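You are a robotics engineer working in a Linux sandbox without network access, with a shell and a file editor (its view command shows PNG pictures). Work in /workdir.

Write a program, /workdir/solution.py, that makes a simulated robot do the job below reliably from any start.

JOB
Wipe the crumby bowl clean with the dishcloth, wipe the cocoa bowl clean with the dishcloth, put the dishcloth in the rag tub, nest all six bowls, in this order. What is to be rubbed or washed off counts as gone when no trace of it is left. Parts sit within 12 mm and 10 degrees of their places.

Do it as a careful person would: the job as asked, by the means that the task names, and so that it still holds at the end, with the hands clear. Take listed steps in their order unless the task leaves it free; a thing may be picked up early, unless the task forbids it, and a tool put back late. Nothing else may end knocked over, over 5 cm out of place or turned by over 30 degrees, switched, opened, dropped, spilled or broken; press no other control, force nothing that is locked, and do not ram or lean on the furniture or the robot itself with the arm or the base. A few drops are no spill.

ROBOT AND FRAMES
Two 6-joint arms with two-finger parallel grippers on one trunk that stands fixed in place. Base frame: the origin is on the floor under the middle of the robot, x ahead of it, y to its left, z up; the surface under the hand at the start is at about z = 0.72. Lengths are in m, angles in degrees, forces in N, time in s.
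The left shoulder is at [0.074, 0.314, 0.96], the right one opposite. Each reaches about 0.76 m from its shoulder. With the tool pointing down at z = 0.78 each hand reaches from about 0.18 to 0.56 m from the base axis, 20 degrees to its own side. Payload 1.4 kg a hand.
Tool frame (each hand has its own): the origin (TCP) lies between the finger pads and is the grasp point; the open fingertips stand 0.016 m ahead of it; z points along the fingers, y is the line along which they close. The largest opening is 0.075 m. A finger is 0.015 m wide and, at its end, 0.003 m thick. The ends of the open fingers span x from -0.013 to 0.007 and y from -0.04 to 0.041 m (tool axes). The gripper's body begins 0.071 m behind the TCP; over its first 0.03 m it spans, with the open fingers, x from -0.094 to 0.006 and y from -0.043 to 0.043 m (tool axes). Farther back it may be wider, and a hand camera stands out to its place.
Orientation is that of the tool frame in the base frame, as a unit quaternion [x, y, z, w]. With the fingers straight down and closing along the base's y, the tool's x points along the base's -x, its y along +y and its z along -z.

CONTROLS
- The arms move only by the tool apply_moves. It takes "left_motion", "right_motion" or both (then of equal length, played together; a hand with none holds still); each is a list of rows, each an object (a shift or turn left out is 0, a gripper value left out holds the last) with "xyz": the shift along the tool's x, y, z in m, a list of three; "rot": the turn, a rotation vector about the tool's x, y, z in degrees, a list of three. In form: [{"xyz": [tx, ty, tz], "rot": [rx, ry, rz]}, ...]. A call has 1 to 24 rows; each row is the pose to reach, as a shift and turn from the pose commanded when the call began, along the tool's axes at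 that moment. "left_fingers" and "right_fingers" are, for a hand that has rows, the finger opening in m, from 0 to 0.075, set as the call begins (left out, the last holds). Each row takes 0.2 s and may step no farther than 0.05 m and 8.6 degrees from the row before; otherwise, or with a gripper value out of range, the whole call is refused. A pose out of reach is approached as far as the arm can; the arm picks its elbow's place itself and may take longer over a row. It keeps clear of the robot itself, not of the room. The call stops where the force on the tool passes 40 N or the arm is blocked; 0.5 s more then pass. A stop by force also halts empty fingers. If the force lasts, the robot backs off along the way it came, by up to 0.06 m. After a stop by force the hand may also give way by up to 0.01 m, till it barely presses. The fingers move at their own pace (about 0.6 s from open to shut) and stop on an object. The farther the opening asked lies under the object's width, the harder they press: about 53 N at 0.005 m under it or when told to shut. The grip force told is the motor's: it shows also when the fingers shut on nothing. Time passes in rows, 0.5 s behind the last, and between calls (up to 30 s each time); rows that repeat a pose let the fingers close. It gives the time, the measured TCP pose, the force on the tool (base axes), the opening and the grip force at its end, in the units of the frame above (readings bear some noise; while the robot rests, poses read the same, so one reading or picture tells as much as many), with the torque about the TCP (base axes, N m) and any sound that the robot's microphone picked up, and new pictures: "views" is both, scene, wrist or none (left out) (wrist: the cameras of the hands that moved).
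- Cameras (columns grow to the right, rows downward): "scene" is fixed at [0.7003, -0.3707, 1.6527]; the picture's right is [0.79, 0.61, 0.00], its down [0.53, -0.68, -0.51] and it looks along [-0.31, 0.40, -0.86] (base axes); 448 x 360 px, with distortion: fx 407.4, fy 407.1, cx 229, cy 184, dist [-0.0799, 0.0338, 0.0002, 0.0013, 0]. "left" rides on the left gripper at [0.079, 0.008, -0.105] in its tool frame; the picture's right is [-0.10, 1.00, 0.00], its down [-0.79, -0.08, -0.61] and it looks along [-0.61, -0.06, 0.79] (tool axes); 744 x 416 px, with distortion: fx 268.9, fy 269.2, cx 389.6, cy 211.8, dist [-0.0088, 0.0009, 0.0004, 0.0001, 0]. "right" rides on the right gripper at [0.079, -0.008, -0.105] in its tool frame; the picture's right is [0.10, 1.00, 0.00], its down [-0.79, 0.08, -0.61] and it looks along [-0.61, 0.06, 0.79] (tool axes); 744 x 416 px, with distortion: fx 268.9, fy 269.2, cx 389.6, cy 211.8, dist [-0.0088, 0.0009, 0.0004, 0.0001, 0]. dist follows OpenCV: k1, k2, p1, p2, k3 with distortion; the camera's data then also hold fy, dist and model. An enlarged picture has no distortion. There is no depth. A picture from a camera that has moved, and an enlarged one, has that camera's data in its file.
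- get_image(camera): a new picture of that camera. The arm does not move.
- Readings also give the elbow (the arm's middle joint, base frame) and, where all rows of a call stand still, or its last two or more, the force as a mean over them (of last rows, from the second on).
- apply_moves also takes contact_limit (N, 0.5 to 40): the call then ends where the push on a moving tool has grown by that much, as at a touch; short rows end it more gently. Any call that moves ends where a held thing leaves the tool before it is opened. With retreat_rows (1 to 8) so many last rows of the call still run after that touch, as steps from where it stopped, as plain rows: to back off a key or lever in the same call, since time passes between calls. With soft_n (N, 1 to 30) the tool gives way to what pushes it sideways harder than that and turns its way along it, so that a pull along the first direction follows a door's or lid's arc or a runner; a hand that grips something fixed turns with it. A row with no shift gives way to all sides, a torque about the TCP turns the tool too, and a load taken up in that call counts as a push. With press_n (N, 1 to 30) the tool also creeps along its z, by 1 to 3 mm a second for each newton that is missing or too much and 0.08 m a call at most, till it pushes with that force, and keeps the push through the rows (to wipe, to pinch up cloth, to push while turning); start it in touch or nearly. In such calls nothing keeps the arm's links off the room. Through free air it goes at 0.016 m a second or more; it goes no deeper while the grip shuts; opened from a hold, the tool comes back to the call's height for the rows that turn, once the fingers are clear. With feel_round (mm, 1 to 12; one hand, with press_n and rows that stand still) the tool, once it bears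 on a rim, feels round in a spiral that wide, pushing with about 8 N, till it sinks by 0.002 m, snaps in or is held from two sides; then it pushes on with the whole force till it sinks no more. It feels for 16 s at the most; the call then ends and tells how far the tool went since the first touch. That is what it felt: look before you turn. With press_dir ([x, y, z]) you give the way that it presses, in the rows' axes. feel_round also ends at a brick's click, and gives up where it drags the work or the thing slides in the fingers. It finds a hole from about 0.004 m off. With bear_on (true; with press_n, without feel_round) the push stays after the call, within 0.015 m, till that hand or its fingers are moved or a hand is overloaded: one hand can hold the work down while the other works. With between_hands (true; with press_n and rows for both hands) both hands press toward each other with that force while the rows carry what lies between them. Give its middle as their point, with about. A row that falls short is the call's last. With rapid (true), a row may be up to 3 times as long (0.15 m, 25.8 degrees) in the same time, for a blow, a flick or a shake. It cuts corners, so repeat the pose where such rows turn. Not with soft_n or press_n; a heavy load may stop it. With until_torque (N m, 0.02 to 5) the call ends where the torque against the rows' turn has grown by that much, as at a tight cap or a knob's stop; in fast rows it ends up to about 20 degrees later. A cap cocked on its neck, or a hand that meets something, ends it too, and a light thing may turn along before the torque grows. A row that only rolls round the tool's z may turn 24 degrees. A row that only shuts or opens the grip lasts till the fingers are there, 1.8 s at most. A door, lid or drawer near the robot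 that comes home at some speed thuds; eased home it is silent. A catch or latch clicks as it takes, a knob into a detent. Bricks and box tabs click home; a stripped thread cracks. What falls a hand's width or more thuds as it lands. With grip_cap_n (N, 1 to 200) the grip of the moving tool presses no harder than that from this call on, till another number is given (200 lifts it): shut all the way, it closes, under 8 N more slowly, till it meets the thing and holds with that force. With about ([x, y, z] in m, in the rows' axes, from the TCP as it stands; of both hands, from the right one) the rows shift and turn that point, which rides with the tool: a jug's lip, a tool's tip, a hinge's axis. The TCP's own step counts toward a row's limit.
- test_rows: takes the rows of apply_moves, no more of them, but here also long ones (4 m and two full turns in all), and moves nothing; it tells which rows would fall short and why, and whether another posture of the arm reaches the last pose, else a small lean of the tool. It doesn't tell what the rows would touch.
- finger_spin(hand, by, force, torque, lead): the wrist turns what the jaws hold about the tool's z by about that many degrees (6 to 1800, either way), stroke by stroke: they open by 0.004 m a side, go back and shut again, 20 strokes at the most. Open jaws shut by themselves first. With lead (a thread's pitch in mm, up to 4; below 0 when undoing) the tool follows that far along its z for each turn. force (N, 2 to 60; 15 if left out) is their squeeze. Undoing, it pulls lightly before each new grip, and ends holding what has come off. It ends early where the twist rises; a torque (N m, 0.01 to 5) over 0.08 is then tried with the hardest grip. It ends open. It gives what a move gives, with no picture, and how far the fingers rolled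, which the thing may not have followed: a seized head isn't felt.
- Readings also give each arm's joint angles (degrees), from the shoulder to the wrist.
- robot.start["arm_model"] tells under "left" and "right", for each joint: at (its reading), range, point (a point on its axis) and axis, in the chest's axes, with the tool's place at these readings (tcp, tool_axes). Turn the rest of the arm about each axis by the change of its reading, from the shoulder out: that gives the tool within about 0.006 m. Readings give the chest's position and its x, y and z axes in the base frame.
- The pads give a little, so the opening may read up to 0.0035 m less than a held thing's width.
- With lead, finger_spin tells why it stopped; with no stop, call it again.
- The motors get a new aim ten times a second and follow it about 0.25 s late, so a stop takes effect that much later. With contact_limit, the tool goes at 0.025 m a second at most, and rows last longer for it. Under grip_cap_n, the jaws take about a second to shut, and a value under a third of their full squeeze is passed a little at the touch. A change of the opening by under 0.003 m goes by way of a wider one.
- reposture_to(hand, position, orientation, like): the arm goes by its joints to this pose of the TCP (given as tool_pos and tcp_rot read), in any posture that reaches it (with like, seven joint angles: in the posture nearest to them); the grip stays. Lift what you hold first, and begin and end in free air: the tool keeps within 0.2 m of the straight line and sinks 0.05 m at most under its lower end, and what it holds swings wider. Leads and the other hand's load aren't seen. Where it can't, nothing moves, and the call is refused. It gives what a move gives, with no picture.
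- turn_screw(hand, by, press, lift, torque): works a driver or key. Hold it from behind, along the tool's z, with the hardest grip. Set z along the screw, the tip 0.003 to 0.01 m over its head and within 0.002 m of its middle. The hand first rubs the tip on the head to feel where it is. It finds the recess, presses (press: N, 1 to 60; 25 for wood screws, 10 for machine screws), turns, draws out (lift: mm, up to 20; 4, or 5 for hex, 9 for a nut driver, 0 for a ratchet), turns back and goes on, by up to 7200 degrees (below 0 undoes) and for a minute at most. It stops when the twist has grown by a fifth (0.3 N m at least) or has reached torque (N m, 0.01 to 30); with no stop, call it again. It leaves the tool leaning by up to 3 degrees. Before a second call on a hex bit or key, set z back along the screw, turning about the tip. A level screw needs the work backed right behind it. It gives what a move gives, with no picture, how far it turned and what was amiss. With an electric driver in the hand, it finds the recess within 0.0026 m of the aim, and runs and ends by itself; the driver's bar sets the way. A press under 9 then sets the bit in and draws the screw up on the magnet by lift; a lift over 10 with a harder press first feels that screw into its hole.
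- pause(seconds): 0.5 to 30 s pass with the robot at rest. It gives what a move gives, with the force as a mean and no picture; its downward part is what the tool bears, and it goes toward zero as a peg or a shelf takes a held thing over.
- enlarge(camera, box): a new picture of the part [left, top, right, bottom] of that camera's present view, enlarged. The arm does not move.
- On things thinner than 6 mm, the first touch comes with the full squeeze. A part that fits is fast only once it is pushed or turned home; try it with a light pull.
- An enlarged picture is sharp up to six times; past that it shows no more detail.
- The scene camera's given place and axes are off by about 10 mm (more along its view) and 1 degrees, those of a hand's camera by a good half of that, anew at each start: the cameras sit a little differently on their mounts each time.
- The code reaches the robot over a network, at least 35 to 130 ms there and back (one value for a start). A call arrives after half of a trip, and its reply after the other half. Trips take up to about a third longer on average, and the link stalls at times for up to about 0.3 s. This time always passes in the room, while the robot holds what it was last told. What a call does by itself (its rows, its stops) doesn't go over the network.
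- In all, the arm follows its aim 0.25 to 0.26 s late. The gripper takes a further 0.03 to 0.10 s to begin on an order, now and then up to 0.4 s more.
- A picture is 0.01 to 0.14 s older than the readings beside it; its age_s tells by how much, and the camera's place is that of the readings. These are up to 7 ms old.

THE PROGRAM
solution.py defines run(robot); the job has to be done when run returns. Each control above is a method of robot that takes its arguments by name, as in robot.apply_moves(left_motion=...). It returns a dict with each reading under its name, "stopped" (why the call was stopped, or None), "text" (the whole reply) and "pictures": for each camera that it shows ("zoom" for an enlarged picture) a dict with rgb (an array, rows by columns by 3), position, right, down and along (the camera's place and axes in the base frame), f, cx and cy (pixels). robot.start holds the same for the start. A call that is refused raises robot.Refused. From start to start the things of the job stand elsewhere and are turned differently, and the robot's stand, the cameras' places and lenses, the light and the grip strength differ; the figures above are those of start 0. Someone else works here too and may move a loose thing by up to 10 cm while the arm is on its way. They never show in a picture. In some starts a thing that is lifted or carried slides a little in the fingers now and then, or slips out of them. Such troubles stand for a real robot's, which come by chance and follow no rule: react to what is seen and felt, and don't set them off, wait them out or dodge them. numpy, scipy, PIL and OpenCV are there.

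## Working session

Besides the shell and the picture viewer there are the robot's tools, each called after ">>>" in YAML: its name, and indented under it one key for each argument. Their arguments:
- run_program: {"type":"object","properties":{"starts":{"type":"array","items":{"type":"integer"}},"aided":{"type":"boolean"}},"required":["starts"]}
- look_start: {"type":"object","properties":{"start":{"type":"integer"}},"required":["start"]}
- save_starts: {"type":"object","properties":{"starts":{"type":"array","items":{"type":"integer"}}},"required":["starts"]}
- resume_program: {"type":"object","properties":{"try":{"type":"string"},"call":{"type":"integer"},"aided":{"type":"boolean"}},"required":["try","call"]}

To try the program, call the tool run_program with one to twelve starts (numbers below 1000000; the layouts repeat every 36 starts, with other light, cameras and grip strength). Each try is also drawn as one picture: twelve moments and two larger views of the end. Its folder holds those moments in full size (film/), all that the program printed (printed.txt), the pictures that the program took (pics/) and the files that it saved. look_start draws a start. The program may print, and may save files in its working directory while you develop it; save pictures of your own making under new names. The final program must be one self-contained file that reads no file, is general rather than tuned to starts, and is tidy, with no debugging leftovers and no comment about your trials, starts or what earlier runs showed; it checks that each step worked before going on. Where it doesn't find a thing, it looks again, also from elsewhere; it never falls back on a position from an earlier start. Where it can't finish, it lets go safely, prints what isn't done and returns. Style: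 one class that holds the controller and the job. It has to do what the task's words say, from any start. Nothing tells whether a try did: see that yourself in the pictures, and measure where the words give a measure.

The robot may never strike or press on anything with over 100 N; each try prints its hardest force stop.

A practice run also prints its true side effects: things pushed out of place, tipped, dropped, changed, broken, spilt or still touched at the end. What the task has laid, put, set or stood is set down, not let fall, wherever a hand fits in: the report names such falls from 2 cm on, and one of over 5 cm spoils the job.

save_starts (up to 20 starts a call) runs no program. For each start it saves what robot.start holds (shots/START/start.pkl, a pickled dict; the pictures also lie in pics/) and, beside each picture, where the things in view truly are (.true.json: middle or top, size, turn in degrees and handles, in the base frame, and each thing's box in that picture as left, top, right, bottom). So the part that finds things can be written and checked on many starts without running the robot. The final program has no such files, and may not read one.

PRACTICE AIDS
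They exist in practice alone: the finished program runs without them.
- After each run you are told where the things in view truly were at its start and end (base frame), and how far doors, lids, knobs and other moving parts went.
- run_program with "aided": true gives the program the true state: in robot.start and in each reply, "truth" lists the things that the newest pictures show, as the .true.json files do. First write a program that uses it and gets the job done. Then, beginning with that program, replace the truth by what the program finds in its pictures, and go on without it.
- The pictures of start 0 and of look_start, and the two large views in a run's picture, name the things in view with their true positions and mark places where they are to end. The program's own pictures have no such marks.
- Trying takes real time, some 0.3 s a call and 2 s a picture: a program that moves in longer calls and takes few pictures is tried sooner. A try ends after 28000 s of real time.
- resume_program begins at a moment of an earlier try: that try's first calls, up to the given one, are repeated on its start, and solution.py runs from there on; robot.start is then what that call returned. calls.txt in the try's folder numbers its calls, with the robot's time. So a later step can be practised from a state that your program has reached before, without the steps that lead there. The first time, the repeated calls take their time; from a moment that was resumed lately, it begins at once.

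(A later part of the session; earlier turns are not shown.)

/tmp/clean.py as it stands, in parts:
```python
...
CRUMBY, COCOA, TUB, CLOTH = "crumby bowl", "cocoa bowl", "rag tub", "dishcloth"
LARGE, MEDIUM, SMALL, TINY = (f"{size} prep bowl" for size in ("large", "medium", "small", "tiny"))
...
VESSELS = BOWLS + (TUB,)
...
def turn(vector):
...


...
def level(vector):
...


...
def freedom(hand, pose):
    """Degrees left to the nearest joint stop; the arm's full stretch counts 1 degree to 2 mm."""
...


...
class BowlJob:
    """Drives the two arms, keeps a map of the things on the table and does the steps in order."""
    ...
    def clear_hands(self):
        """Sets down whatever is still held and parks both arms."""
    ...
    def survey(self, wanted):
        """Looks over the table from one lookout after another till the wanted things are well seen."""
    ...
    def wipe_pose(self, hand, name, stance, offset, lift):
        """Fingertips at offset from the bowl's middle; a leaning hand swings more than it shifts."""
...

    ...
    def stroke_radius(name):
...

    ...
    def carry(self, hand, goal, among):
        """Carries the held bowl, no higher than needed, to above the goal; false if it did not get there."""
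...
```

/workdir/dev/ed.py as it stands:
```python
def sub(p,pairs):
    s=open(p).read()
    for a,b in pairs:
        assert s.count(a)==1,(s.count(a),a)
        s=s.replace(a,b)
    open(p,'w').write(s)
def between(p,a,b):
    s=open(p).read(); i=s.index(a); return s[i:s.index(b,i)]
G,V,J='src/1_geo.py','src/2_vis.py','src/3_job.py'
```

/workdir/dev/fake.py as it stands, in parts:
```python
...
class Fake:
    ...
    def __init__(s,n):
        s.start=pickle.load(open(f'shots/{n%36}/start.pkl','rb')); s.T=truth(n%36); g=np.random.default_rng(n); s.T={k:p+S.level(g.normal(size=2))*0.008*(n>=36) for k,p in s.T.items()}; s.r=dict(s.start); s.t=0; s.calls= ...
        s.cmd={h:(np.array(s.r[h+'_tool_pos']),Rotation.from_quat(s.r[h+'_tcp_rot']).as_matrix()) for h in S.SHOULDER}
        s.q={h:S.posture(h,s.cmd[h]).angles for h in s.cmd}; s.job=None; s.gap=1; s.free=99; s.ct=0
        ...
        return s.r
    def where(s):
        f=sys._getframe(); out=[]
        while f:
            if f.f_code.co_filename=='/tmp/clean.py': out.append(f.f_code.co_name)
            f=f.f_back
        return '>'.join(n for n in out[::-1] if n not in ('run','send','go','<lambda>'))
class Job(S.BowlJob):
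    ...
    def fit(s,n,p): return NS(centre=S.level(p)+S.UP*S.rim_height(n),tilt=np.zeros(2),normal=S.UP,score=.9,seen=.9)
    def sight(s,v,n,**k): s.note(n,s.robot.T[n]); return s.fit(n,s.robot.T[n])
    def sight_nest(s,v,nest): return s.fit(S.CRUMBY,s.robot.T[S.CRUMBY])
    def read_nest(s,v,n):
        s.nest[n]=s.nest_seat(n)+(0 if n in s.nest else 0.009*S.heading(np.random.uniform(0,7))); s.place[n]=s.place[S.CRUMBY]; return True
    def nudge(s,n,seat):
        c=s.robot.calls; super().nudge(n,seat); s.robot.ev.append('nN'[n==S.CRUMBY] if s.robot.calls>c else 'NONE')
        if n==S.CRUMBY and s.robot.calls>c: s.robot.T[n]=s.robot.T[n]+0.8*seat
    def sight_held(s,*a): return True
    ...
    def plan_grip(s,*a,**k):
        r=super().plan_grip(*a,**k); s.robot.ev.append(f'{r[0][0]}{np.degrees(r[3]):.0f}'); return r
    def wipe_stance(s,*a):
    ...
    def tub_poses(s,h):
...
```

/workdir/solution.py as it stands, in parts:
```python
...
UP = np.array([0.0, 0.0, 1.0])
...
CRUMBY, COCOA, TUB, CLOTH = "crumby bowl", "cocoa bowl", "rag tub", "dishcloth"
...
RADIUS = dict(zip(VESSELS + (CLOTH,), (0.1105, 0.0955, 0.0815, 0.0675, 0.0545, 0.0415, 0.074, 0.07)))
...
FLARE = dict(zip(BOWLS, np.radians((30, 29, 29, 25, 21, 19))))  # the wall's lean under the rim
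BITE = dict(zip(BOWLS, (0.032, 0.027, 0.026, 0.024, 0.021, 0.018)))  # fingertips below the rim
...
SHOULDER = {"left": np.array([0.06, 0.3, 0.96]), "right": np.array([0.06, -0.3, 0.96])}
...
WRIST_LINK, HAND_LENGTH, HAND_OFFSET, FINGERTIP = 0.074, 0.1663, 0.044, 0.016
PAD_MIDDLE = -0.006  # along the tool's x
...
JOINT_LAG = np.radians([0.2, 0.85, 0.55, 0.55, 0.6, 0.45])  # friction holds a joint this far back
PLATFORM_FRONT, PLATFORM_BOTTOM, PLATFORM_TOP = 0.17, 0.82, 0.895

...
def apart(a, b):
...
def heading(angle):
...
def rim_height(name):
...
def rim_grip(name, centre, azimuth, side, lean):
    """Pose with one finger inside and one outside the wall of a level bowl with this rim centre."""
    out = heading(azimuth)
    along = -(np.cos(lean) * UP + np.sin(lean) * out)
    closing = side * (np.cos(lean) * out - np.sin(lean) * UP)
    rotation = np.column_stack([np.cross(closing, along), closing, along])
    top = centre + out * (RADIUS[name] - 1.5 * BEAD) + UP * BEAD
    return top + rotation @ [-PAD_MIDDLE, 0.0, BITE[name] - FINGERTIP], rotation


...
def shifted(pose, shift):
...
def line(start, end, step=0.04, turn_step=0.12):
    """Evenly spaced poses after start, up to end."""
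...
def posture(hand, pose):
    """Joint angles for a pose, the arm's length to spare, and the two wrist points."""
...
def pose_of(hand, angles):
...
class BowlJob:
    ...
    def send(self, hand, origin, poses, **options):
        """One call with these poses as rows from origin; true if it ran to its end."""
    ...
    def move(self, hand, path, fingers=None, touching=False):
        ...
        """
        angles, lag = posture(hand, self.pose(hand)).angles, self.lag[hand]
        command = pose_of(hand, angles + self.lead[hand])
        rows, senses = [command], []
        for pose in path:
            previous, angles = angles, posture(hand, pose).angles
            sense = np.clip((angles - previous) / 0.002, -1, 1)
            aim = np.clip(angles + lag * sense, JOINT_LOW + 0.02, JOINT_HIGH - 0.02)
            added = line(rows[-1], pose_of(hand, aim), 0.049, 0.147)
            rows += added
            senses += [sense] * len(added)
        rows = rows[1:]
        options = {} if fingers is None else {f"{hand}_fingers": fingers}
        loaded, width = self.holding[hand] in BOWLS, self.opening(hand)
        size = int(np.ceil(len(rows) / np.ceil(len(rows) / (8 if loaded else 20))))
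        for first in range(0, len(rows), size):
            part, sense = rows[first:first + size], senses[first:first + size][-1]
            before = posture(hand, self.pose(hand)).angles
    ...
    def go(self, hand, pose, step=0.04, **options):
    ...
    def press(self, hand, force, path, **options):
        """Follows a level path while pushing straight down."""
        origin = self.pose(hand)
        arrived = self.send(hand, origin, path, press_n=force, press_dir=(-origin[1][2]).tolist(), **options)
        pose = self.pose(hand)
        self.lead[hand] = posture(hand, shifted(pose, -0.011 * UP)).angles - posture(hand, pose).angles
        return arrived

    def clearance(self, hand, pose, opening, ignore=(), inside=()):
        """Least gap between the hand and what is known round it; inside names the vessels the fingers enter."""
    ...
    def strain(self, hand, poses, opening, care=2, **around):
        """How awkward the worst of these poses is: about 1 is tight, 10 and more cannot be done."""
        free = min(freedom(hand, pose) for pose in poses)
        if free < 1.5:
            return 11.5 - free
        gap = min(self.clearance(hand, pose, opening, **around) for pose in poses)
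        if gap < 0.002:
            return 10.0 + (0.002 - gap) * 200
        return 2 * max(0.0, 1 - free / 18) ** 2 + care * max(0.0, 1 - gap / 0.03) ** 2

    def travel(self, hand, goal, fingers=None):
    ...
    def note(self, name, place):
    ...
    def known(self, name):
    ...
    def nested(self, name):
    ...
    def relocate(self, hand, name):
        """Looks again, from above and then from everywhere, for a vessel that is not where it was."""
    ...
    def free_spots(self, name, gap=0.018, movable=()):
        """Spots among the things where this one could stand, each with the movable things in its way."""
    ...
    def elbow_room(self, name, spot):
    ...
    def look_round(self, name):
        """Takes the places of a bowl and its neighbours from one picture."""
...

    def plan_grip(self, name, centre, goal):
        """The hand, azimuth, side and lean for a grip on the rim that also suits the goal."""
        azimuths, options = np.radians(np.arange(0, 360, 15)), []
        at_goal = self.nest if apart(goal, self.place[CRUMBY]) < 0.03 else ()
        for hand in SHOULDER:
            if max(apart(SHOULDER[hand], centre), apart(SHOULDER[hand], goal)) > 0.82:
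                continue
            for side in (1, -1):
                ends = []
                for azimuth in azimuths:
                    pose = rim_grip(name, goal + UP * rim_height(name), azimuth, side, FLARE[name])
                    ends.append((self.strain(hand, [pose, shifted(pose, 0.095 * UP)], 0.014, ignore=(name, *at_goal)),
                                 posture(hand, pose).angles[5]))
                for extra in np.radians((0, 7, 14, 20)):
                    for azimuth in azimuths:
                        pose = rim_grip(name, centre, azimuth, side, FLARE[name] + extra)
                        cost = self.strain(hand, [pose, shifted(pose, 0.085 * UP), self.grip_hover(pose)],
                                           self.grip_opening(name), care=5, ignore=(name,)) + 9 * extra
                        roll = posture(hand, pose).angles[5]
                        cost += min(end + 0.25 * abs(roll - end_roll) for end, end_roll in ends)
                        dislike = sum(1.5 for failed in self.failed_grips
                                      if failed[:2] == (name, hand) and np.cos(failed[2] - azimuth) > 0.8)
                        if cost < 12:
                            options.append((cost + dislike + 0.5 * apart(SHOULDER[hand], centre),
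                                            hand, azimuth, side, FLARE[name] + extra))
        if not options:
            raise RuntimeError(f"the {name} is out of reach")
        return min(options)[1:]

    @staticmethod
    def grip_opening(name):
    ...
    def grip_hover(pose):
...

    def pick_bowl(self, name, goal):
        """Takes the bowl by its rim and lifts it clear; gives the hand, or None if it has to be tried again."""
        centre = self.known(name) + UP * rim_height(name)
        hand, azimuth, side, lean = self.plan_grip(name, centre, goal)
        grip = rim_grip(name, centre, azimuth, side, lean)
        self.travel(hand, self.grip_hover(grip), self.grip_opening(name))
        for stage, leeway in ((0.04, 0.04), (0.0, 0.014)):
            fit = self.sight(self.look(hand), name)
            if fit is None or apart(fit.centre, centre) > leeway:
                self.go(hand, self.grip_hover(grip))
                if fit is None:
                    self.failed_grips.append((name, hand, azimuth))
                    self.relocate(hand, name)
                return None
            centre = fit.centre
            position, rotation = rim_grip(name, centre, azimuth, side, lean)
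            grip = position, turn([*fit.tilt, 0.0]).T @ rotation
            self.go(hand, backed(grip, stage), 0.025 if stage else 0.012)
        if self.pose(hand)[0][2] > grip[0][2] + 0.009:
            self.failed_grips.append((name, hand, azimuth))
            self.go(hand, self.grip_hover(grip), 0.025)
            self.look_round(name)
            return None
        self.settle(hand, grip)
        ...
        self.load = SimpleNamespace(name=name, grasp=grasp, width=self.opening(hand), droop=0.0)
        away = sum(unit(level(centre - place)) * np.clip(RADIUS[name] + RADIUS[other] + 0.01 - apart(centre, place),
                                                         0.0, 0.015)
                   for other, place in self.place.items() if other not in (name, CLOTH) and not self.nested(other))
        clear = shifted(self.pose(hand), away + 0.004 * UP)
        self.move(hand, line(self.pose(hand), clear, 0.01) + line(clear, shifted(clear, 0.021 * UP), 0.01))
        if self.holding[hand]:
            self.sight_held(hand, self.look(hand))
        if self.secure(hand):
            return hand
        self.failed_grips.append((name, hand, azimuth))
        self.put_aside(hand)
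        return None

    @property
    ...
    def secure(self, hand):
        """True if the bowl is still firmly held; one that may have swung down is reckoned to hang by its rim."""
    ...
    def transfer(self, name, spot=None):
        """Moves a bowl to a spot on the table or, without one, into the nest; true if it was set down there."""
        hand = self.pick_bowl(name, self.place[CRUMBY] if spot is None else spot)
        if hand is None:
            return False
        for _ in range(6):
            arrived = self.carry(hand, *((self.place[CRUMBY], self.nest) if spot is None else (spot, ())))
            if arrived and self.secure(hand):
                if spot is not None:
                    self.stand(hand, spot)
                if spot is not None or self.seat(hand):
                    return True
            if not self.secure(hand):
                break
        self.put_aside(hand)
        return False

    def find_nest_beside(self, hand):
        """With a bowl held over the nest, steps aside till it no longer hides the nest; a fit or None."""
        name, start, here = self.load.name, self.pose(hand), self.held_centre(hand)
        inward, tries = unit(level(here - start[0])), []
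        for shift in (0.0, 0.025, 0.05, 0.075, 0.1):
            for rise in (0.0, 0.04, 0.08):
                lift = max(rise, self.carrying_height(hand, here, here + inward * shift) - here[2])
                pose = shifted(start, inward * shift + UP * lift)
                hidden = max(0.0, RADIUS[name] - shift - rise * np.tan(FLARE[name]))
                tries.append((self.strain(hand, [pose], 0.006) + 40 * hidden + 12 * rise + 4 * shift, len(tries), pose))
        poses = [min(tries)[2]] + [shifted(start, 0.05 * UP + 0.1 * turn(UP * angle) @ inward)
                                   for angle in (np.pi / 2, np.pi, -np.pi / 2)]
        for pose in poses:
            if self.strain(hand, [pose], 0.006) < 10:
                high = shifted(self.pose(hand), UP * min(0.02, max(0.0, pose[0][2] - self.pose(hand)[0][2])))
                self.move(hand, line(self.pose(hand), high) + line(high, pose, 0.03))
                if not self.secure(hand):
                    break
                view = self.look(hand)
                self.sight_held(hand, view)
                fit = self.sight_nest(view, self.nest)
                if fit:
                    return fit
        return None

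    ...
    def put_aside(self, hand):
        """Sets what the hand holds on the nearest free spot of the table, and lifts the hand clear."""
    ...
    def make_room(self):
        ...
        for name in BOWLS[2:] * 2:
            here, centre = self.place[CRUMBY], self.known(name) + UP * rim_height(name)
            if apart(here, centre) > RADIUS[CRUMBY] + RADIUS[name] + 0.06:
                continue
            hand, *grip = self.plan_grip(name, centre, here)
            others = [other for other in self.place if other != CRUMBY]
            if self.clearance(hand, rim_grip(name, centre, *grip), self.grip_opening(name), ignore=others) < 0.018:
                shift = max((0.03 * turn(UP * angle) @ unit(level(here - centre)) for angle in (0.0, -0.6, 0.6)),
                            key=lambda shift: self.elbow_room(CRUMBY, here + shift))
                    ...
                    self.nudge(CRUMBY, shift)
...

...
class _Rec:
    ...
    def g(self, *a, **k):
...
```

```bash
cd /workdir && PYTHONPATH=dev python - <<'E'
from ed import *
sub(G,[('''    """Pose with one finger inside and one outside the wall of a level bowl with this rim centre."""
''','''    """Pose with one finger inside and one outside the wall of a level bowl with this rim centre.

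    Fingers that lean more than the wall are set lower, so that both stand equally far from it.
    """
'''),
('''    return top + rotation @ [-PAD_MIDDLE, 0.0, BITE[name] - FINGERTIP], rotation
''','''    lower = 0.5 * side * BITE[name] * np.sin(lean - FLARE[name])
    return top + rotation @ [-PAD_MIDDLE, lower, BITE[name] - FINGERTIP], rotation
''')])
sub(J,[('''        origin = self.pose(hand)
        arrived = self.send(hand, origin, path, press_n=force, press_dir=(-origin[1][2]).tolist(), **options)
''','''        origin = self.pose(hand)
        rows = [pose for a, b in zip([origin] + path, path) for pose in line(a, b, *ROW_LIMITS)][:24]
        arrived = self.send(hand, origin, rows, press_n=force, press_dir=(-origin[1][2]).tolist(), **options)
'''),
('''            added = line(rows[-1], pose_of(hand, aim), 0.049, 0.147)
''','''            added = line(rows[-1], pose_of(hand, aim), *ROW_LIMITS)
'''),
('''        return 2 * max(0.0, 1 - free / 18) ** 2 + care * max(0.0, 1 - gap / 0.03) ** 2
''','''        tight = 2 * max(0.0, 1 - free / 18) ** 2 + 4 * max(0.0, 1 - free / 8) ** 2
        return tight + care * max(0.0, 1 - gap / 0.03) ** 2
'''),
('''    def plan_grip(self, name, centre, goal):
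        """The hand, azimuth, side and lean for a grip on the rim that also suits the goal."""
        azimuths, options = np.radians(np.arange(0, 360, 15)), []
''','''    def plan_grip(self, name, goal):
        """The hand, azimuth, side and lean for a grip on the rim that also suits the goal, or None."""
        centre, azimuths, options = self.known(name) + UP * rim_height(name), np.radians(np.arange(0, 360, 15)), []
'''),
('''                for extra in np.radians((0, 7, 14, 20)):
                    for azimuth in azimuths:
                        pose = rim_grip(name, centre, azimuth, side, FLARE[name] + extra)
                        cost = self.strain(hand, [pose, shifted(pose, 0.085 * UP), self.grip_hover(pose)],
                                           self.grip_opening(name), care=5, ignore=(name,)) + 9 * extra
                        roll = posture(hand, pose).angles[5]
                        cost += min(end + 0.25 * abs(roll - end_roll) for end, end_roll in ends)
                        dislike = sum(1.5 for failed in self.failed_grips
                                      if failed[:2] == (name, hand) and np.cos(failed[2] - azimuth) > 0.8)
                        if cost < 12:
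                            options.append((cost + dislike + 0.5 * apart(SHOULDER[hand], centre),
                                            hand, azimuth, side, FLARE[name] + extra))
        if not options:
            raise RuntimeError(f"the {name} is out of reach")
        return min(options)[1:]
''','''                for lean, azimuth in product(FLARE[name] + np.radians((0, 7, 14, 20, 27, 34)), azimuths):
                    pose = rim_grip(name, centre, azimuth, side, lean)
                    roll = posture(hand, pose).angles[5]
                    costs = (self.strain(hand, [pose, shifted(pose, 0.085 * UP), self.grip_hover(pose)],
                                         self.grip_opening(name), care=5, ignore=(name,)),
                             min(end + 0.25 * abs(roll - end_roll) for end, end_roll in ends))
                    dislike = sum(1.5 + 1.5 * (failed[3] == lean) for failed in self.failed_grips
                                  if failed[:2] == (name, hand) and np.cos(failed[2] - azimuth) > 0.8)
                    if max(costs) < 11.5:
                        options.append((sum(costs) + 6 * (max(costs) >= 10) + 9 * lean + dislike
                                        + 0.5 * apart(SHOULDER[hand], centre), hand, azimuth, side, lean))
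        return min(options)[1:] if options else None
'''),
('''    def pick_bowl(self, name, goal):
        """Takes the bowl by its rim and lifts it clear; gives the hand, or None if it has to be tried again."""
        centre = self.known(name) + UP * rim_height(name)
        hand, azimuth, side, lean = self.plan_grip(name, centre, goal)
        grip = rim_grip''','''    def pick_bowl(self, name, hand, azimuth, side, lean):
        """Takes the bowl by its rim and lifts it clear; false if it has to be tried again."""
        centre, attempt = self.place[name] + UP * rim_height(name), (name, hand, azimuth, lean)
        grip = rim_grip'''),
('''                    self.failed_grips.append((name, hand, azimuth))
                    self.relocate(hand, name)
                return None
''','''                    self.failed_grips.append(attempt)
                    self.relocate(hand, name)
                return False
'''),
('''            self.failed_grips.append((name, hand, azimuth))
            self.go(hand, self.grip_hover(grip), 0.025)
            self.look_round(name)
            return None
''','''            self.failed_grips.append(attempt)
            self.go(hand, self.grip_hover(grip), 0.025)
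            self.look_round(name)
            return False
'''),
('''        if self.secure(hand):
            return hand
        self.failed_grips.append((name, hand, azimuth))
        self.put_aside(hand)
        return None
''','''        if self.secure(hand):
            return True
        self.failed_grips.append(attempt)
        self.put_aside(hand)
        return False
'''),
('''        hand = self.pick_bowl(name, self.place[CRUMBY] if spot is None else spot)
        if hand is None:
            return False
        for _ in range(6):
''','''        plan = self.plan_grip(name, self.place[CRUMBY] if spot is None else spot)
        if plan is None:
            self.hand_over(name, spot)
        if plan is None or not self.pick_bowl(name, *plan):
            return False
        hand = plan[0]
        for _ in range(6):
'''),
('''    def find_nest_beside(self, hand):''','''    def hand_over(self, name, goal):
        """Moves a bowl that neither hand can take all the way to a spot that both reach."""
        spot = min((spot for spot, _ in self.free_spots(name) if spot[0] > 0.28), default=self.place[name],
                   key=lambda spot: max(0.55, *(apart(spot, shoulder) for shoulder in SHOULDER.values()))
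                   - 2 * min(0.04, self.elbow_room(name, spot)))
        if apart(spot, self.place[name]) < 0.03 or (goal is not None and apart(spot, goal) < 0.03):
            raise RuntimeError(f"the {name} is out of reach")
        self.transfer(name, spot)

    def find_nest_beside(self, hand):'''),
('''            if apart(here, centre) > RADIUS[CRUMBY] + RADIUS[name] + 0.06:
                continue
            hand, *grip = self.plan_grip(name, centre, here)
            others = [other for other in self.place if other != CRUMBY]
            if self.clearance(hand, rim_grip(name, centre, *grip), self.grip_opening(name), ignore=others) < 0.018:
''','''            if apart(here, centre) > RADIUS[CRUMBY] + RADIUS[name] + 0.06:
                continue
            plan, others = self.plan_grip(name, here), [other for other in self.place if other != CRUMBY]
            if plan is None or self.clearance(plan[0], rim_grip(name, centre, *plan[1:]), self.grip_opening(name),
                                              ignore=others) < 0.018:
'''),
])
sub(G,[('''PLATFORM_FRONT, PLATFORM_BOTTOM''','''ROW_LIMITS = 0.049, 0.147  # the longest step and turn of one row
PLATFORM_FRONT, PLATFORM_BOTTOM''')])
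s=open('dev/fake.py').read()
s=s.replace("r=super().plan_grip(*a,**k); s.robot.ev.append(f'{r[0][0]}{np.degrees(r[3]):.0f}'); return r",
"r=super().plan_grip(*a,**k); s.robot.ev.append(f'{r[0][0]}{np.degrees(r[3]-S.FLARE[a[0]]):.0f}' if r else 'NOGRIP'); return r")
s=s.replace("    def sight(s,v,n,**k): s.note(n,s.robot.T[n]); return s.fit(n,s.robot.T[n])\n    def sight_nest(s,v,nest): return s.fit(S.CRUMBY,s.robot.T[S.CRUMBY])",
"""    def sight(s,v,n,**k):
        if s.robot.where().split('>')[-1] in ('pick_bowl','hover_over'): s.robot.disturb(n)
        s.note(n,s.robot.T[n]); return s.fit(n,s.robot.T[n])
    def sight_nest(s,v,nest):
        if 'find_nest_beside' in s.robot.where(): s.robot.disturb(S.CRUMBY,0.25)
        for n in s.nest: s.note(n,s.robot.T[S.CRUMBY]); s.robot.T[n]=s.robot.T[S.CRUMBY]
        return s.fit(S.CRUMBY,s.robot.T[S.CRUMBY])""")
s=s.replace("    def where(s):","""    def disturb(s,n,p=0.3):
        if not s.left or n==S.TUB or s.g.random()>p: return
        for _ in range(50):
            d=S.heading(s.g.uniform(0,7))*s.g.uniform(.06,.10); q=s.T[n]+d
            if s.x0-0.22<q[0]-.5*S.RADIUS[n] and q[0]+S.RADIUS[n]<s.x0+0.335 and all(S.apart(q,p)>S.RADIUS[n]+S.RADIUS[o]+.003 for o,p in s.T.items() if o!=n and o!=S.CLOTH and not s.job.nested(o) and o not in s.job.holding.values()):
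                s.T[n]=q; s.left-=1; s.ev.append(f'[{n[:4]} moved {np.round(q[:2],2)}]'); return
    def where(s):""")
s=s.replace("s.r=dict(s.start);","s.g=g; s.left=3*(n>=1000); s.x0=s.T[S.CRUMBY][0]; s.r=dict(s.start);")
open('dev/fake.py','w').write(s)
E
dev/build.sh; awk 'length>120' solution.py; export OMP_NUM_THREADS=1; timeout 560 python dev/fake.py $(seq 0 35) 2>&1 | cut -c1-230
```

```text
0 cpu10 t251/49 n168 p66 free3.2  gap23  w20 Lr w0 Lr tub26/0.020 l0 l0 r0 n l0 n l0 n l0 n l0 n 
1 cpu8 t276/48 n175 p66 free2.6  gap27  w20 Lr w0 Lr tub44/0.056 r0 r0 r0 n l0 n l0 n l0 n r0 n 
2 cpu10 t268/48 n172 p66 free6.0  gap27  w20 Lr w0 Lr tub44/0.056 l0 r0 l0 r0 r0 n l0 n l20 n l0 n r0 n 
3 cpu11 t265/50 n170 p65 free6.0  gap24  w14 Lr w0 Lr tub32/0.020 l0 r0 l0 r0 r0 n l0 n l0 n l0 n r0 n 
4 cpu10 t271/49 n170 p66 free2.7  gap31  w20 Lr w0 Lr tub26/0.020 l0 l0 l0 l0 r0 n l0 n l0 n l0 n l0 n 
5 cpu11 t286/49 n178 p68 free5.5  gap38  w20 Lr w0 Lr tub10/0.020 l0 N l0 r0 n l0 n l0 n l0 n l0 n 
6 cpu10 t278/50 n170 p66 free5.4  gap23  w14 Lr w0 Lr tub32/0.020 l0 l0 l0 l0 r0 n l0 n l0 n l0 n l0 n 
7 cpu13 t319/50 n212 p78 free6.0  gap29  l0 larg->[0.4  0.39] l0 tiny->[0.55 0.33] r0 crum->[0.42 0.16] w20 Lr w0 Lr tub44/0.032 l0 l0 r0 n l0 n l0 n l0 n l0 n 
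8 cpu12 t318/49 n211 p78 free6.0  gap46  l0 larg->[0.56 0.32] l0 tiny->[0.39 0.26] l0 crum->[0.49 0.1 ] w20 Lr w0 Lr tub44/0.032 l0 l0 l0 l0 r0 n l0 n l20 n l0 n l0 n 
9 cpu11 t261/50 n169 p66 free5.3  gap38  w20 Lr w0 Lr tub44/0.032 l0 l0 r0 n l0 n l0 n l0 n l0 n 
10 cpu12 t263/50 n177 p67 free6.0  gap22  w0 Lr w0 Lr tub10/0.020 l0 N r0 n l0 n l0 n l0 n l0 n 
11 cpu12 t269/51 n172 p65 free6.0  gap32  w14 Lr w0 Lr tub18/0.020 l0 l0 r0 l0 l0 r0 r0 n l0 n l0 n l0 n r0 n 
12 cpu16 t287/50 n180 p68 free6.0  gap33  w20 Lr w0 Lr tub18/0.020 l0 r0 N l0 r0 n l0 n l0 n l0 n r0 n 
13 cpu17 t267/50 n174 p66 free6.0  gap22  w20 Lr w0 Lr tub38/0.020 l0 r0 l0 r0 r0 n l0 n l0 n l0 n r0 n 
14 cpu19 t270/50 n172 p65 free6.0  gap22  w7 Lr w0 Lr tub18/0.020 l0 r0 l0 r0 r0 n l0 n l0 n l0 n r0 n 
15 cpu16 t274/50 n183 p69 free6.0  gap25  w7 Lr w0 Lr tub10/0.020 l0 N l0 N l0 n l0 n l0 n l0 n l0 n 
16 cpu18 t259/49 n168 p65 free6.0  gap25  w7 Lr w0 Lr tub18/0.020 l0 l0 l0 l0 r0 n l0 n l0 n l0 n l0 n 
17 cpu17 t281/50 n184 p69 free6.0  gap8  w0 Lr w0 Lr tub10/0.020 r0 N r0 N r0 n l0 n l0 n l0 n r0 n 
18 cpu14 t273/50 n171 p66 free4.3  gap23  w14 Lr w0 Lr tub26/0.020 l0 l0 r0 n l0 n l7 n l0 n l0 n 
19 cpu16 t281/51 n174 p67 free6.0  gap30  w14 Lr w0 Lr tub18/0.020 l0 N l0 r0 n l0 n l0 n l0 n r0 n 
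20 cpu11 t278/50 n177 p67 free6.0  gap20  w7 Lr w0 Lr tub18/0.020 l0 r0 N r0 n l0 n l0 n l0 n r0 n 
21 cpu14 t253/49 n170 p66 free6.0  gap31  w20 Lr w0 Lr tub10/0.020 l0 l0 l0 l0 l0 l0 r0 n l0 n l0 n l0 n l0 n 
22 cpu14 t274/52 n173 p65 free6.0  gap26  w7 Lr w0 Lr tub10/0.020 l0 l0 r0 n l0 n l0 n l0 n l0 n 
23 cpu10 t258/49 n176 p67 free6.0  gap25  w7 Lr w0 Lr tub10/0.020 l0 l0 N r0 n l0 n l0 n l0 n l0 n 
24 cpu14 t321/49 n214 p78 free6.0  gap29  l0 larg->[0.48 0.38] l0 tiny->[0.57 0.52] l0 crum->[0.42 0.16] w20 Lr w0 Lr tub32/0.020 l0 l0 r0 n l0 n l0 n l0 n l0 n 
25 cpu10 t277/50 n174 p65 free4.3  gap30  w20 Lr w0 Lr tub38/0.032 l0 l0 l0 l0 r0 n l0 n l0 n l0 n r0 n 
26 cpu13 t267/49 n169 p66 free4.2  gap36  w14 Lr w0 Lr tub32/0.020 l0 l0 l0 l0 r0 n l0 n l0 n l0 n l0 n 
27 cpu13 t317/49 n210 p78 free5.7  gap30  l0 larg->[0.41 0.34] l0 tiny->[0.57 0.28] l0 crum->[0.47 0.12] w20 Lr w0 Lr tub44/0.032 l0 l0 l0 l0 r0 n l0 n l0 n l0 n l0 n 
28 cpu9 t276/50 n172 p66 free5.3  gap22  w20 Lr w0 Lr tub32/0.032 r0 r0 r0 n l0 n l0 n l0 n r0 n 
29 cpu9 t274/51 n172 p65 free6.0  gap29  w14 Lr w0 Lr tub26/0.020 l0 l0 r0 n r0 n l0 n l0 n r0 n 
30 cpu11 t274/50 n174 p66 free5.3  gap21  w14 Lr w0 Lr tub26/0.020 l0 l0 l0 l0 r0 n l0 n l0 n l0 n l0 n 
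31 cpu11 t263/50 n175 p67 free5.2  gap23  w0 Lr w0 Lr tub10/0.020 l0 l0 l0 N l0 r0 n l0 n l0 n l0 n l0 n 
32 cpu12 t259/51 n170 p65 free6.0  gap24  w14 Lr w0 Lr tub26/0.020 l0 l0 r0 l0 l0 r0 r0 n l0 n l0 n l0 n r0 n 
33 cpu12 t261/50 n170 p65 free6.0  gap31  w20 Lr w0 Lr tub26/0.020 l0 l0 l0 l0 r0 n l0 n l0 n l0 n r0 n 
34 cpu10 t275/50 n173 p65 free4.9  gap23  w20 Lr w0 Lr tub26/0.020 r0 r0 r0 n r0 n l0 n l0 n r0 n 
35 cpu11 t312/50 n202 p74 free4.4  gap30  l0 tiny->[0.57 0.27] l0 crum->[0.48 0.1 ] w20 Lr w0 Lr tub26/0.020 l0 l0 l0 l0 r0 n l0 n l0 n l0 n l0 n 
```

```bash
cd /workdir && export OMP_NUM_THREADS=1; python - <<'E'
import sys; sys.path.insert(0,'dev')
from fake import *
rb=Fake(5); j=Job(rb); rb.job=j; j.place=dict(rb.T); h='right'; n=S.CRUMBY
for d in (0.50,0.53,0.56,0.58,0.60,0.62):
    j.place={n:S.level(S.SHOULDER[h])+d*S.heading(0.6)}; out=S.heading(0.6)
    for lean in (0,7,14,20,26):
        best=None
        for yaw in 0.6+np.radians(np.arange(-105,106,15)):
            offs=[S.turn(S.UP*a)@out*j.stroke_radius(n) for a in np.arange(4)*np.pi/2]
            P=[j.wipe_pose(h,n,(yaw,np.radians(lean)),o,0) for o in offs]+[j.wipe_pose(h,n,(yaw,np.radians(lean)),np.zeros(3),.11)]
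            c=j.strain(h,P,0.005,inside=[n])
            if best is None or c<best[0]: best=c,round(np.degrees(yaw-.6)),[round(S.posture(h,p).spare*1000) for p in P],[round(S.freedom(h,p),1) for p in P],round(1000*min(j.clearance(h,p,.005,inside=[n]) for p in P))
        if best[0]<12: print(d,lean,round(best[0],2),round(best[0]+4*np.radians(lean),2),*best[1:])
E
```

```text
0.5 0 2.82 2.82 -105 [8, 47, 83, 41, 28] [np.float64(3.9), np.float64(13.6), np.float64(18.4), np.float64(20.3), np.float64(13.9)] 14
0.5 7 0.67 1.16 -105 [49, 78, 103, 71, 59] [np.float64(17.8), np.float64(13.6), np.float64(18.5), np.float64(22.7), np.float64(18.2)] 14
0.5 14 0.05 1.02 -15 [40, 56, 72, 54, 38] [np.float64(20.0), np.float64(27.8), np.float64(36.1), np.float64(26.9), np.float64(18.8)] 25
0.5 20 0.56 1.96 45 [84, 89, 102, 94, 75] [np.float64(41.9), np.float64(44.5), np.float64(50.9), np.float64(47.1), np.float64(37.5)] 14
0.5 26 1.01 2.83 60 [116, 122, 137, 129, 110] [np.float64(57.9), np.float64(55.9), np.float64(60.5), np.float64(58.1), np.float64(55.2)] 9
0.53 7 0.97 1.45 -105 [20, 48, 73, 42, 30] [np.float64(9.8), np.float64(13.6), np.float64(18.2), np.float64(20.9), np.float64(14.9)] 14
0.53 14 0.78 1.76 45 [20, 33, 53, 38, 19] [np.float64(10.1), np.float64(16.4), np.float64(26.4), np.float64(18.8), np.float64(9.7)] 17
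0.53 20 0.56 1.96 -45 [54, 64, 72, 59, 46] [np.float64(27.0), np.float64(32.1), np.float64(36.0), np.float64(29.7), np.float64(23.1)] 14
0.53 26 1.01 2.83 60 [86, 92, 107, 99, 82] [np.float64(43.0), np.float64(46.2), np.float64(53.4), np.float64(49.4), np.float64(40.8)] 9
0.56 14 1.27 2.25 -105 [30, 49, 64, 43, 32] [np.float64(15.0), np.float64(13.5), np.float64(18.0), np.float64(21.3), np.float64(16.0)] 7
0.56 20 0.98 2.38 60 [32, 37, 51, 43, 26] [np.float64(15.8), np.float64(18.6), np.float64(25.3), np.float64(21.5), np.float64(13.0)] 11
0.56 26 1.01 2.83 60 [56, 63, 77, 69, 53] [np.float64(28.0), np.float64(31.4), np.float64(38.5), np.float64(34.4), np.float64(26.4)] 9
0.58 14 2.75 3.73 -105 [10, 29, 44, 23, 13] [np.float64(5.0), np.float64(13.5), np.float64(17.8), np.float64(11.4), np.float64(6.4)] 7
0.58 20 1.73 3.13 90 [31, 37, 52, 44, 28] [np.float64(15.5), np.float64(18.6), np.float64(25.8), np.float64(21.9), np.float64(14.0)] 3
0.58 26 1.02 2.84 60 [36, 43, 57, 49, 33] [np.float64(18.1), np.float64(21.5), np.float64(28.5), np.float64(24.4), np.float64(16.7)] 9
0.6 20 3.65 5.05 -90 [11, 24, 32, 17, 9] [np.float64(5.5), np.float64(11.9), np.float64(15.8), np.float64(8.7), np.float64(4.3)] 3
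0.6 26 1.82 3.64 -60 [16, 29, 37, 23, 14] [np.float64(8.1), np.float64(14.4), np.float64(18.6), np.float64(11.6), np.float64(7.0)] 9
0.62 20 11.23 12.63 -105 [1, 15, 23, 8, 1] [np.float64(0.6), np.float64(7.3), np.float64(11.5), np.float64(4.2), np.float64(0.3)] 2
0.62 26 5.28 7.09 -75 [5, 18, 27, 12, 5] [np.float64(2.4), np.float64(9.1), np.float64(13.4), np.float64(6.1), np.float64(2.3)] 2
```

```bash
cd /workdir && export OMP_NUM_THREADS=1; cat src_v8/*.py > /tmp/old.py; python - <<'E'
import sys; sys.path.insert(0,'dev')
from fake import *
spec=importlib.util.spec_from_file_location('O','/tmp/old.py'); O=importlib.util.module_from_spec(spec); spec.loader.exec_module(O)
for n in range(36):
    rb=Fake(n); out=[]
    if S.apart(rb.T[S.TUB],S.SHOULDER['right'])<0.61: continue
    for M in (O,S):
        j=M.BowlJob(rb); j.place=dict(rb.T); j.mount={'right':np.array([.079,0,-.105])}; j.holding['right']=S.CLOTH
        hi,lo=j.tub_poses('right'); out.append(f"{np.degrees(np.arccos(-lo[1][2,2])):.0f}/{(lo[0]+.016*lo[1][:,2])[2]-.72:.3f} spare {S.posture('right',lo).spare*1000:.0f},{S.posture('right',hi).spare*1000:.0f} gap {1000*j.clearance('right',lo,.028,inside=[S.TUB]):.0f}")
    print(n,round(S.apart(rb.T[S.TUB],S.SHOULDER['right']),3),*out,sep=' | ')
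E
```

```text
1 | 0.687 | 44/0.056 spare 8,6 gap 6 | 44/0.056 spare 8,6 gap 6
2 | 0.676 | 44/0.032 spare 11,6 gap 12 | 44/0.056 spare 19,16 gap 6
7 | 0.653 | 44/0.032 spare 34,29 gap 12 | 44/0.032 spare 34,29 gap 12
8 | 0.655 | 44/0.032 spare 32,27 gap 12 | 44/0.032 spare 32,27 gap 12
9 | 0.65 | 44/0.032 spare 37,31 gap 12 | 44/0.032 spare 37,31 gap 12
13 | 0.617 | 38/0.020 spare 46,36 gap 9 | 38/0.020 spare 46,36 gap 9
25 | 0.629 | 38/0.032 spare 34,25 gap 17 | 38/0.032 spare 34,25 gap 17
26 | 0.61 | 32/0.020 spare 27,14 gap 15 | 32/0.020 spare 27,14 gap 15
27 | 0.665 | 44/0.032 spare 22,17 gap 12 | 44/0.032 spare 22,17 gap 12
```

```bash
cd /workdir && export OMP_NUM_THREADS=1; cat > dev/x_steep.py <<'E'
def _steep(job):
    try:
        job.survey(VESSELS)
        for name, extra in ((MEDIUM, 34), (SMALL, 34), (MEDIUM, 27), (LARGE, 27), (TINY, 27), (COCOA, 27)):
            centre, lean, options = job.place[name] + UP * rim_height(name), FLARE[name] + np.radians(extra), []
            for hand, side, az in product(SHOULDER, (1, -1), np.radians(np.arange(0, 360, 15))):
                pose = rim_grip(name, centre, az, side, lean)
                options.append((job.strain(hand, [pose, shifted(pose, 0.085 * UP), job.grip_hover(pose)], job.grip_opening(name), care=5, ignore=(name,)), hand, az, side))
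            cost, hand, az, side = min(options)
            print('0-0 t0 plan_grip', name, f'-> ({hand}, {az:.3f}, {side}, {lean:.3f})', cost, file=_dbg)
            if cost < 6 and job.pick_bowl(name, hand, az, side, lean):
                job.robot.get_image(camera='scene')
                job.carry(hand, level(centre), ())
                job.secure(hand)
                job.put_aside(hand)
                job.look_round(name)
    except (RuntimeError, job.robot.Refused) as trouble:
        print('STOP', trouble)
    job.clear_hands()
_EXPERIMENT = _steep
E
cp /tmp/clean.py /tmp/keep.py; (python dev/fake.py $(seq 1008 1115) > /tmp/fake1.txt 2>&1 &) ; sleep 5; dev/build.sh dev dev/x_steep.py
```

```text
(no output)
```

>>> run_program:
  starts: [152,146,161]
  aided: true

```text
start 152: the program ran to its end; ended at 214 s after 145 calls; force stops 0; side effects: none; picture: runs/023_start152/film.png
truly, at the start (base frame, m): dishcloth middle [0.415, -0.298, 0.725]; crumby bowl middle [0.563, 0.09, 0.75], turned -90.0 degrees; cocoa bowl middle [0.416, -0.116, 0.747], turned -90.0 degrees; rag tub top [0.705, -0.187, 0.724], turned -86.0 degrees; prep bowl middle [0.466, 0.294, 0.745], turned -94.0 degrees; prep bowl middle [0.794, 0.249, 0.743], turned 47.0 degrees; prep bowl middle [0.466, 0.464, 0.74], turned 18.0 degrees; prep bowl middle [0.391, 0.064, 0.738], turned -84.0 degrees; rag tub middle [0.705, -0.187, 0.758], turned -86.0 degrees
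truly, at the end (base frame, m): dishcloth middle [0.415, -0.298, 0.725]; crumby bowl middle [0.563, 0.09, 0.75], turned -90.0 degrees; cocoa bowl middle [0.429, -0.126, 0.747], turned -96.0 degrees; rag tub top [0.705, -0.187, 0.724], turned -86.0 degrees; prep bowl middle [0.469, 0.295, 0.745], turned -96.0 degrees; prep bowl middle [0.752, 0.252, 0.743], turned 98.0 degrees; prep bowl middle [0.468, 0.459, 0.74], turned -1.0 degrees; prep bowl middle [0.387, 0.069, 0.738], turned -84.0 degrees
truly, parts that move: pastry box lid flap turns from 90 (shut) to 0 (open) degrees: 0 at the start, 0 to 0 on the way, 0 at the end

start 146: the program ran to its end; ended at 215 s after 112 calls; force stops 7, the hardest at 40 N; side effects: none; picture: runs/023_start146/film.png
truly, at the start (base frame, m): dishcloth middle [0.415, -0.398, 0.725]; crumby bowl middle [0.563, -0.01, 0.75], turned -90.0 degrees; cocoa bowl middle [0.421, -0.231, 0.747], turned -93.0 degrees; rag tub top [0.736, -0.295, 0.724], turned -72.0 degrees; prep bowl middle [0.445, 0.186, 0.745], turned -93.0 degrees; prep bowl middle [0.8, 0.214, 0.743], turned -128.0 degrees; prep bowl middle [0.442, 0.38, 0.74], turned -35.0 degrees; prep bowl middle [0.379, 0.024, 0.738], turned -81.0 degrees
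truly, at the end (base frame, m): dishcloth middle [0.415, -0.398, 0.725]; crumby bowl middle [0.563, -0.01, 0.75], turned -90.0 degrees; cocoa bowl middle [0.421, -0.231, 0.747], turned -93.0 degrees; rag tub top [0.736, -0.295, 0.724], turned -72.0 degrees; prep bowl middle [0.458, 0.179, 0.745], turned -100.0 degrees; prep bowl middle [0.742, 0.221, 0.743], turned -132.0 degrees; prep bowl middle [0.444, 0.375, 0.74], turned -58.0 degrees; prep bowl middle [0.369, -0.067, 0.738], turned -82.0 degrees

start 161: the program ran to its end; ended at 66 s after 39 calls; force stops 0; side effects: none; picture: runs/023_start161/film.png
truly, at the start (base frame, m): dishcloth middle [0.265, -0.448, 0.725]; crumby bowl middle [0.413, -0.06, 0.75], turned -90.0 degrees; cocoa bowl middle [0.282, -0.26, 0.747], turned -90.0 degrees; rag tub top [0.493, -0.35, 0.724], turned -115.0 degrees; prep bowl middle [0.269, 0.149, 0.745], turned -93.0 degrees; prep bowl middle [0.549, 0.166, 0.743], turned -78.0 degrees; prep bowl middle [0.344, 0.335, 0.74], turned 71.0 degrees; prep bowl middle [0.23, -0.071, 0.738], turned -113.0 degrees; rag tub middle [0.493, -0.35, 0.758], turned -115.0 degrees; empty tray trolley middle [0.45, 0.77, 0.937], turned 0.0 degrees
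truly, at the end (base frame, m): dishcloth middle [0.265, -0.448, 0.725]; crumby bowl middle [0.413, -0.06, 0.75], turned -90.0 degrees; cocoa bowl middle [0.282, -0.26, 0.747], turned -90.0 degrees; rag tub top [0.493, -0.35, 0.724], turned -115.0 degrees; prep bowl middle [0.264, 0.143, 0.745], turned -90.0 degrees; prep bowl middle [0.549, 0.166, 0.743], turned -78.0 degrees; prep bowl middle [0.346, 0.344, 0.74], turned 41.0 degrees; prep bowl middle [0.23, -0.071, 0.738], turned -113.0 degrees
STOP the right hand cannot get out of the way
The right hand is not parked: the right hand cannot get out of the way.
```

```bash
cd /workdir && export OMP_NUM_THREADS=1; for d in runs/023_*; do echo == $d; grep -E "plan_grip|pick_bowl|sight_held|!!|secure|SOUND" $d/dbg.txt | cut -c1-170; done; tail -12 runs/023_start161/dbg.txt | cut -c1-250
```

```text
== runs/023_start146
0-0 t0 plan_grip medium prep bowl -> (left, 2.880, 1, 1.030) 0.16850592839776382
19-28 t70 pick_bowl medium prep bowl left 2.880 1 1.030 -> False 
0-0 t0 plan_grip small prep bowl -> (left, 3.665, -1, 0.960) 5.749756997684019
33 !! stopped in row 5 (left hand): the force on the tool passed its limit at 40 N (the readings are from after the stop); the commanded pose is now the measured one
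38-38 t81 sight_held left -> None p[-2.7, 0.2, -4.0] a[21.6, -1.6] w0.0069 F57.2
28-38 t81 pick_bowl small prep bowl left 3.665 -1 0.960 -> True 
0-0 t0 plan_grip medium prep bowl -> (left, 2.880, -1, 0.908) 0.055644849248112624
64-64 t114 sight_held left -> None p[-10.7, -0.0, -5.6] a[28.9, 0.4] w0.007 F57.4
55-64 t114 pick_bowl medium prep bowl left 2.880 -1 0.908 -> True 
69 !! stopped in row 2 (left hand): the force on the tool passed its limit at 40 N (the readings are from after the stop); the commanded pose is now the measured one
70 !! stopped in row 1 (left hand): the force on the tool passed its limit at 40 N (the readings are from after the stop); the commanded pose is now the measured one
71 !! stopped in row 3 (left hand): the force on the tool passed its limit at 40 N (the readings are from after the stop); the commanded pose is now the measured one
72 !! stopped in row 8 (left hand): the force on the tool passed its limit at 40 N (the readings are from after the stop); the commanded pose is now the measured one
73 !! stopped in row 4 (left hand): the force on the tool passed its limit at 40 N (the readings are from after the stop); the commanded pose is now the measured one
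75 !! stopped in row 5 (left hand): the force on the tool passed its limit at 40 N (the readings are from after the stop); the commanded pose is now the measured one
0-0 t0 plan_grip large prep bowl -> (right, 3.927, 1, 0.977) 3.0757914333410428
98-104 t200 pick_bowl large prep bowl right 3.927 1 0.977 -> False 
0-0 t0 plan_grip tiny prep bowl -> (right, 3.927, -1, 0.803) 0.5154713673678898
104-108 t208 pick_bowl tiny prep bowl right 3.927 -1 0.803 -> False 
0-0 t0 plan_grip cocoa bowl -> (right, 3.927, -1, 0.977) 1.2849336920446914
108-111 t212 pick_bowl cocoa bowl right 3.927 -1 0.977 -> False 
== runs/023_start152
0-0 t0 plan_grip medium prep bowl -> (left, 2.618, -1, 1.030) 0.887682224108113
29-29 t67 sight_held left -> None p[-6.0, 0.0, -4.0] a[25.0, 0.0] w0.0065 F52.3
19-29 t67 pick_bowl medium prep bowl left 2.618 -1 1.030 -> True 
44 !! ["left hand out of reach, approached as far as the arm can: row 7 (row 7: the arm can't take that pose from this posture; short by 0.011 m and 0.0 degrees)"]
0-0 t0 plan_grip small prep bowl -> (left, 3.927, 1, 0.960) 2.947441630862539
58-58 t104 sight_held left -> None p[-3.9, 0.2, 3.3] a[-30.3, 0.9] w0.0067 F52.0
47-58 t104 pick_bowl small prep bowl left 3.927 1 0.960 -> True 
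0-0 t0 plan_grip medium prep bowl -> (left, 2.618, 1, 0.908) 0.1047631354240089
77-77 t127 sight_held left -> None p[-6.2, 0.6, -0.4] a[-27.7, -1.0] w0.0069 F51.9
69-77 t127 pick_bowl medium prep bowl left 2.618 1 0.908 -> True 
0-0 t0 plan_grip large prep bowl -> (left, 2.618, 1, 0.977) 0.011430938789753512
95-95 t148 sight_held left -> None p[-5.2, 1.2, -0.6] a[-32.1, 0.1] w0.0054 F52.2
87-95 t148 pick_bowl large prep bowl left 2.618 1 0.977 -> True 
0-0 t0 plan_grip tiny prep bowl -> (left, 2.094, 1, 0.803) 0.10911665840772149
114-114 t171 sight_held left -> None p[-5.2, 0.8, 5.6] a[-28.7, -1.6] w0.0067 F52.3
106-114 t171 pick_bowl tiny prep bowl left 2.094 1 0.803 -> True 
0-0 t0 plan_grip cocoa bowl -> (right, 4.189, -1, 0.977) 0.40823732926393436
133-133 t196 sight_held right -> None p[-7.0, -0.1, -6.9] a[24.7, 1.4] w0.005 F52.0
124-133 t196 pick_bowl cocoa bowl right 4.189 -1 0.977 -> True 
== runs/023_start161
0-0 t0 plan_grip medium prep bowl -> (left, 2.618, 1, 1.030) 0.2541204760881463
10-15 t34 pick_bowl medium prep bowl left 2.618 1 1.030 -> False 
0-0 t0 plan_grip small prep bowl -> (right, 4.712, -1, 0.960) 3.0766572515727235
24-24 t48 sight_held right -> None p[-6.7, 0.3, 0.7] a[28.0, 1.2] w0.0067 F57.3
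15-24 t48 pick_bowl small prep bowl right 4.712 -1 0.960 -> True 
32 !! ['right hand out of reach, approached as far as the arm can: row 5 (row 5: the arm would meet the other arm; short by 0.006 m and 0.0 degrees)']
33 !! ['right hand out of reach, approached as far as the arm can: row 1 (row 1: the arm would meet the other arm; short by 0.023 m and 1.0 degrees)']
34 !! ['right hand out of reach, approached as far as the arm can: row 1 (row 1: the arm would meet the other arm; short by 0.039 m and 1.0 degrees)']
35 !! ['right hand out of reach, approached as far as the arm can: row 1 (row 1: the arm would meet the other arm; short by 0.047 m and 1.0 degrees)']
36 !! ['right hand out of reach, approached as far as the arm can: row 1 (row 1: the arm would meet the other arm; short by 0.048 m and 1.0 degrees)']
37 !! ['right hand out of reach, approached as far as the arm can: row 1 (row 1: the arm would meet the other arm; short by 0.048 m and 1.0 degrees)']
38 !! ['right hand out of reach, approached as far as the arm can: row 1 (row 1: the arm would meet the other arm; short by 0.049 m and 1.0 degrees)']
39 !! ['right hand out of reach, approached as far as the arm can: row 1 (row 1: the arm would meet the other arm; short by 0.038 m and 1.0 degrees)']
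33-34 t61 move right -> False err[96.2, 592.2, -170.8] z0.8092 w0.0155 
35 !! ['right hand out of reach, approached as far as the arm can: row 1 (row 1: the arm would meet the other arm; short by 0.047 m and 1.0 degrees)']
34-35 t62 move right -> False err[96.2, 592.2, -170.7] z0.8093 w0.0155 
36 !! ['right hand out of reach, approached as far as the arm can: row 1 (row 1: the arm would meet the other arm; short by 0.048 m and 1.0 degrees)']
35-36 t63 move right -> False err[96.2, 592.3, -170.5] z0.8095 w0.0155 
37 !! ['right hand out of reach, approached as far as the arm can: row 1 (row 1: the arm would meet the other arm; short by 0.048 m and 1.0 degrees)']
36-37 t64 move right -> False err[96.2, 592.3, -170.4] z0.8096 w0.0155 
38 !! ['right hand out of reach, approached as far as the arm can: row 1 (row 1: the arm would meet the other arm; short by 0.049 m and 1.0 degrees)']
37-38 t65 move right -> False err[96.2, 592.4, -170.3] z0.8097 w0.0155 
39 !! ['right hand out of reach, approached as far as the arm can: row 1 (row 1: the arm would meet the other arm; short by 0.038 m and 1.0 degrees)']
38-39 t66 move right -> False err[96.2, 592.4, -170.1] z0.8099 w0.0155 
cpu 21
```

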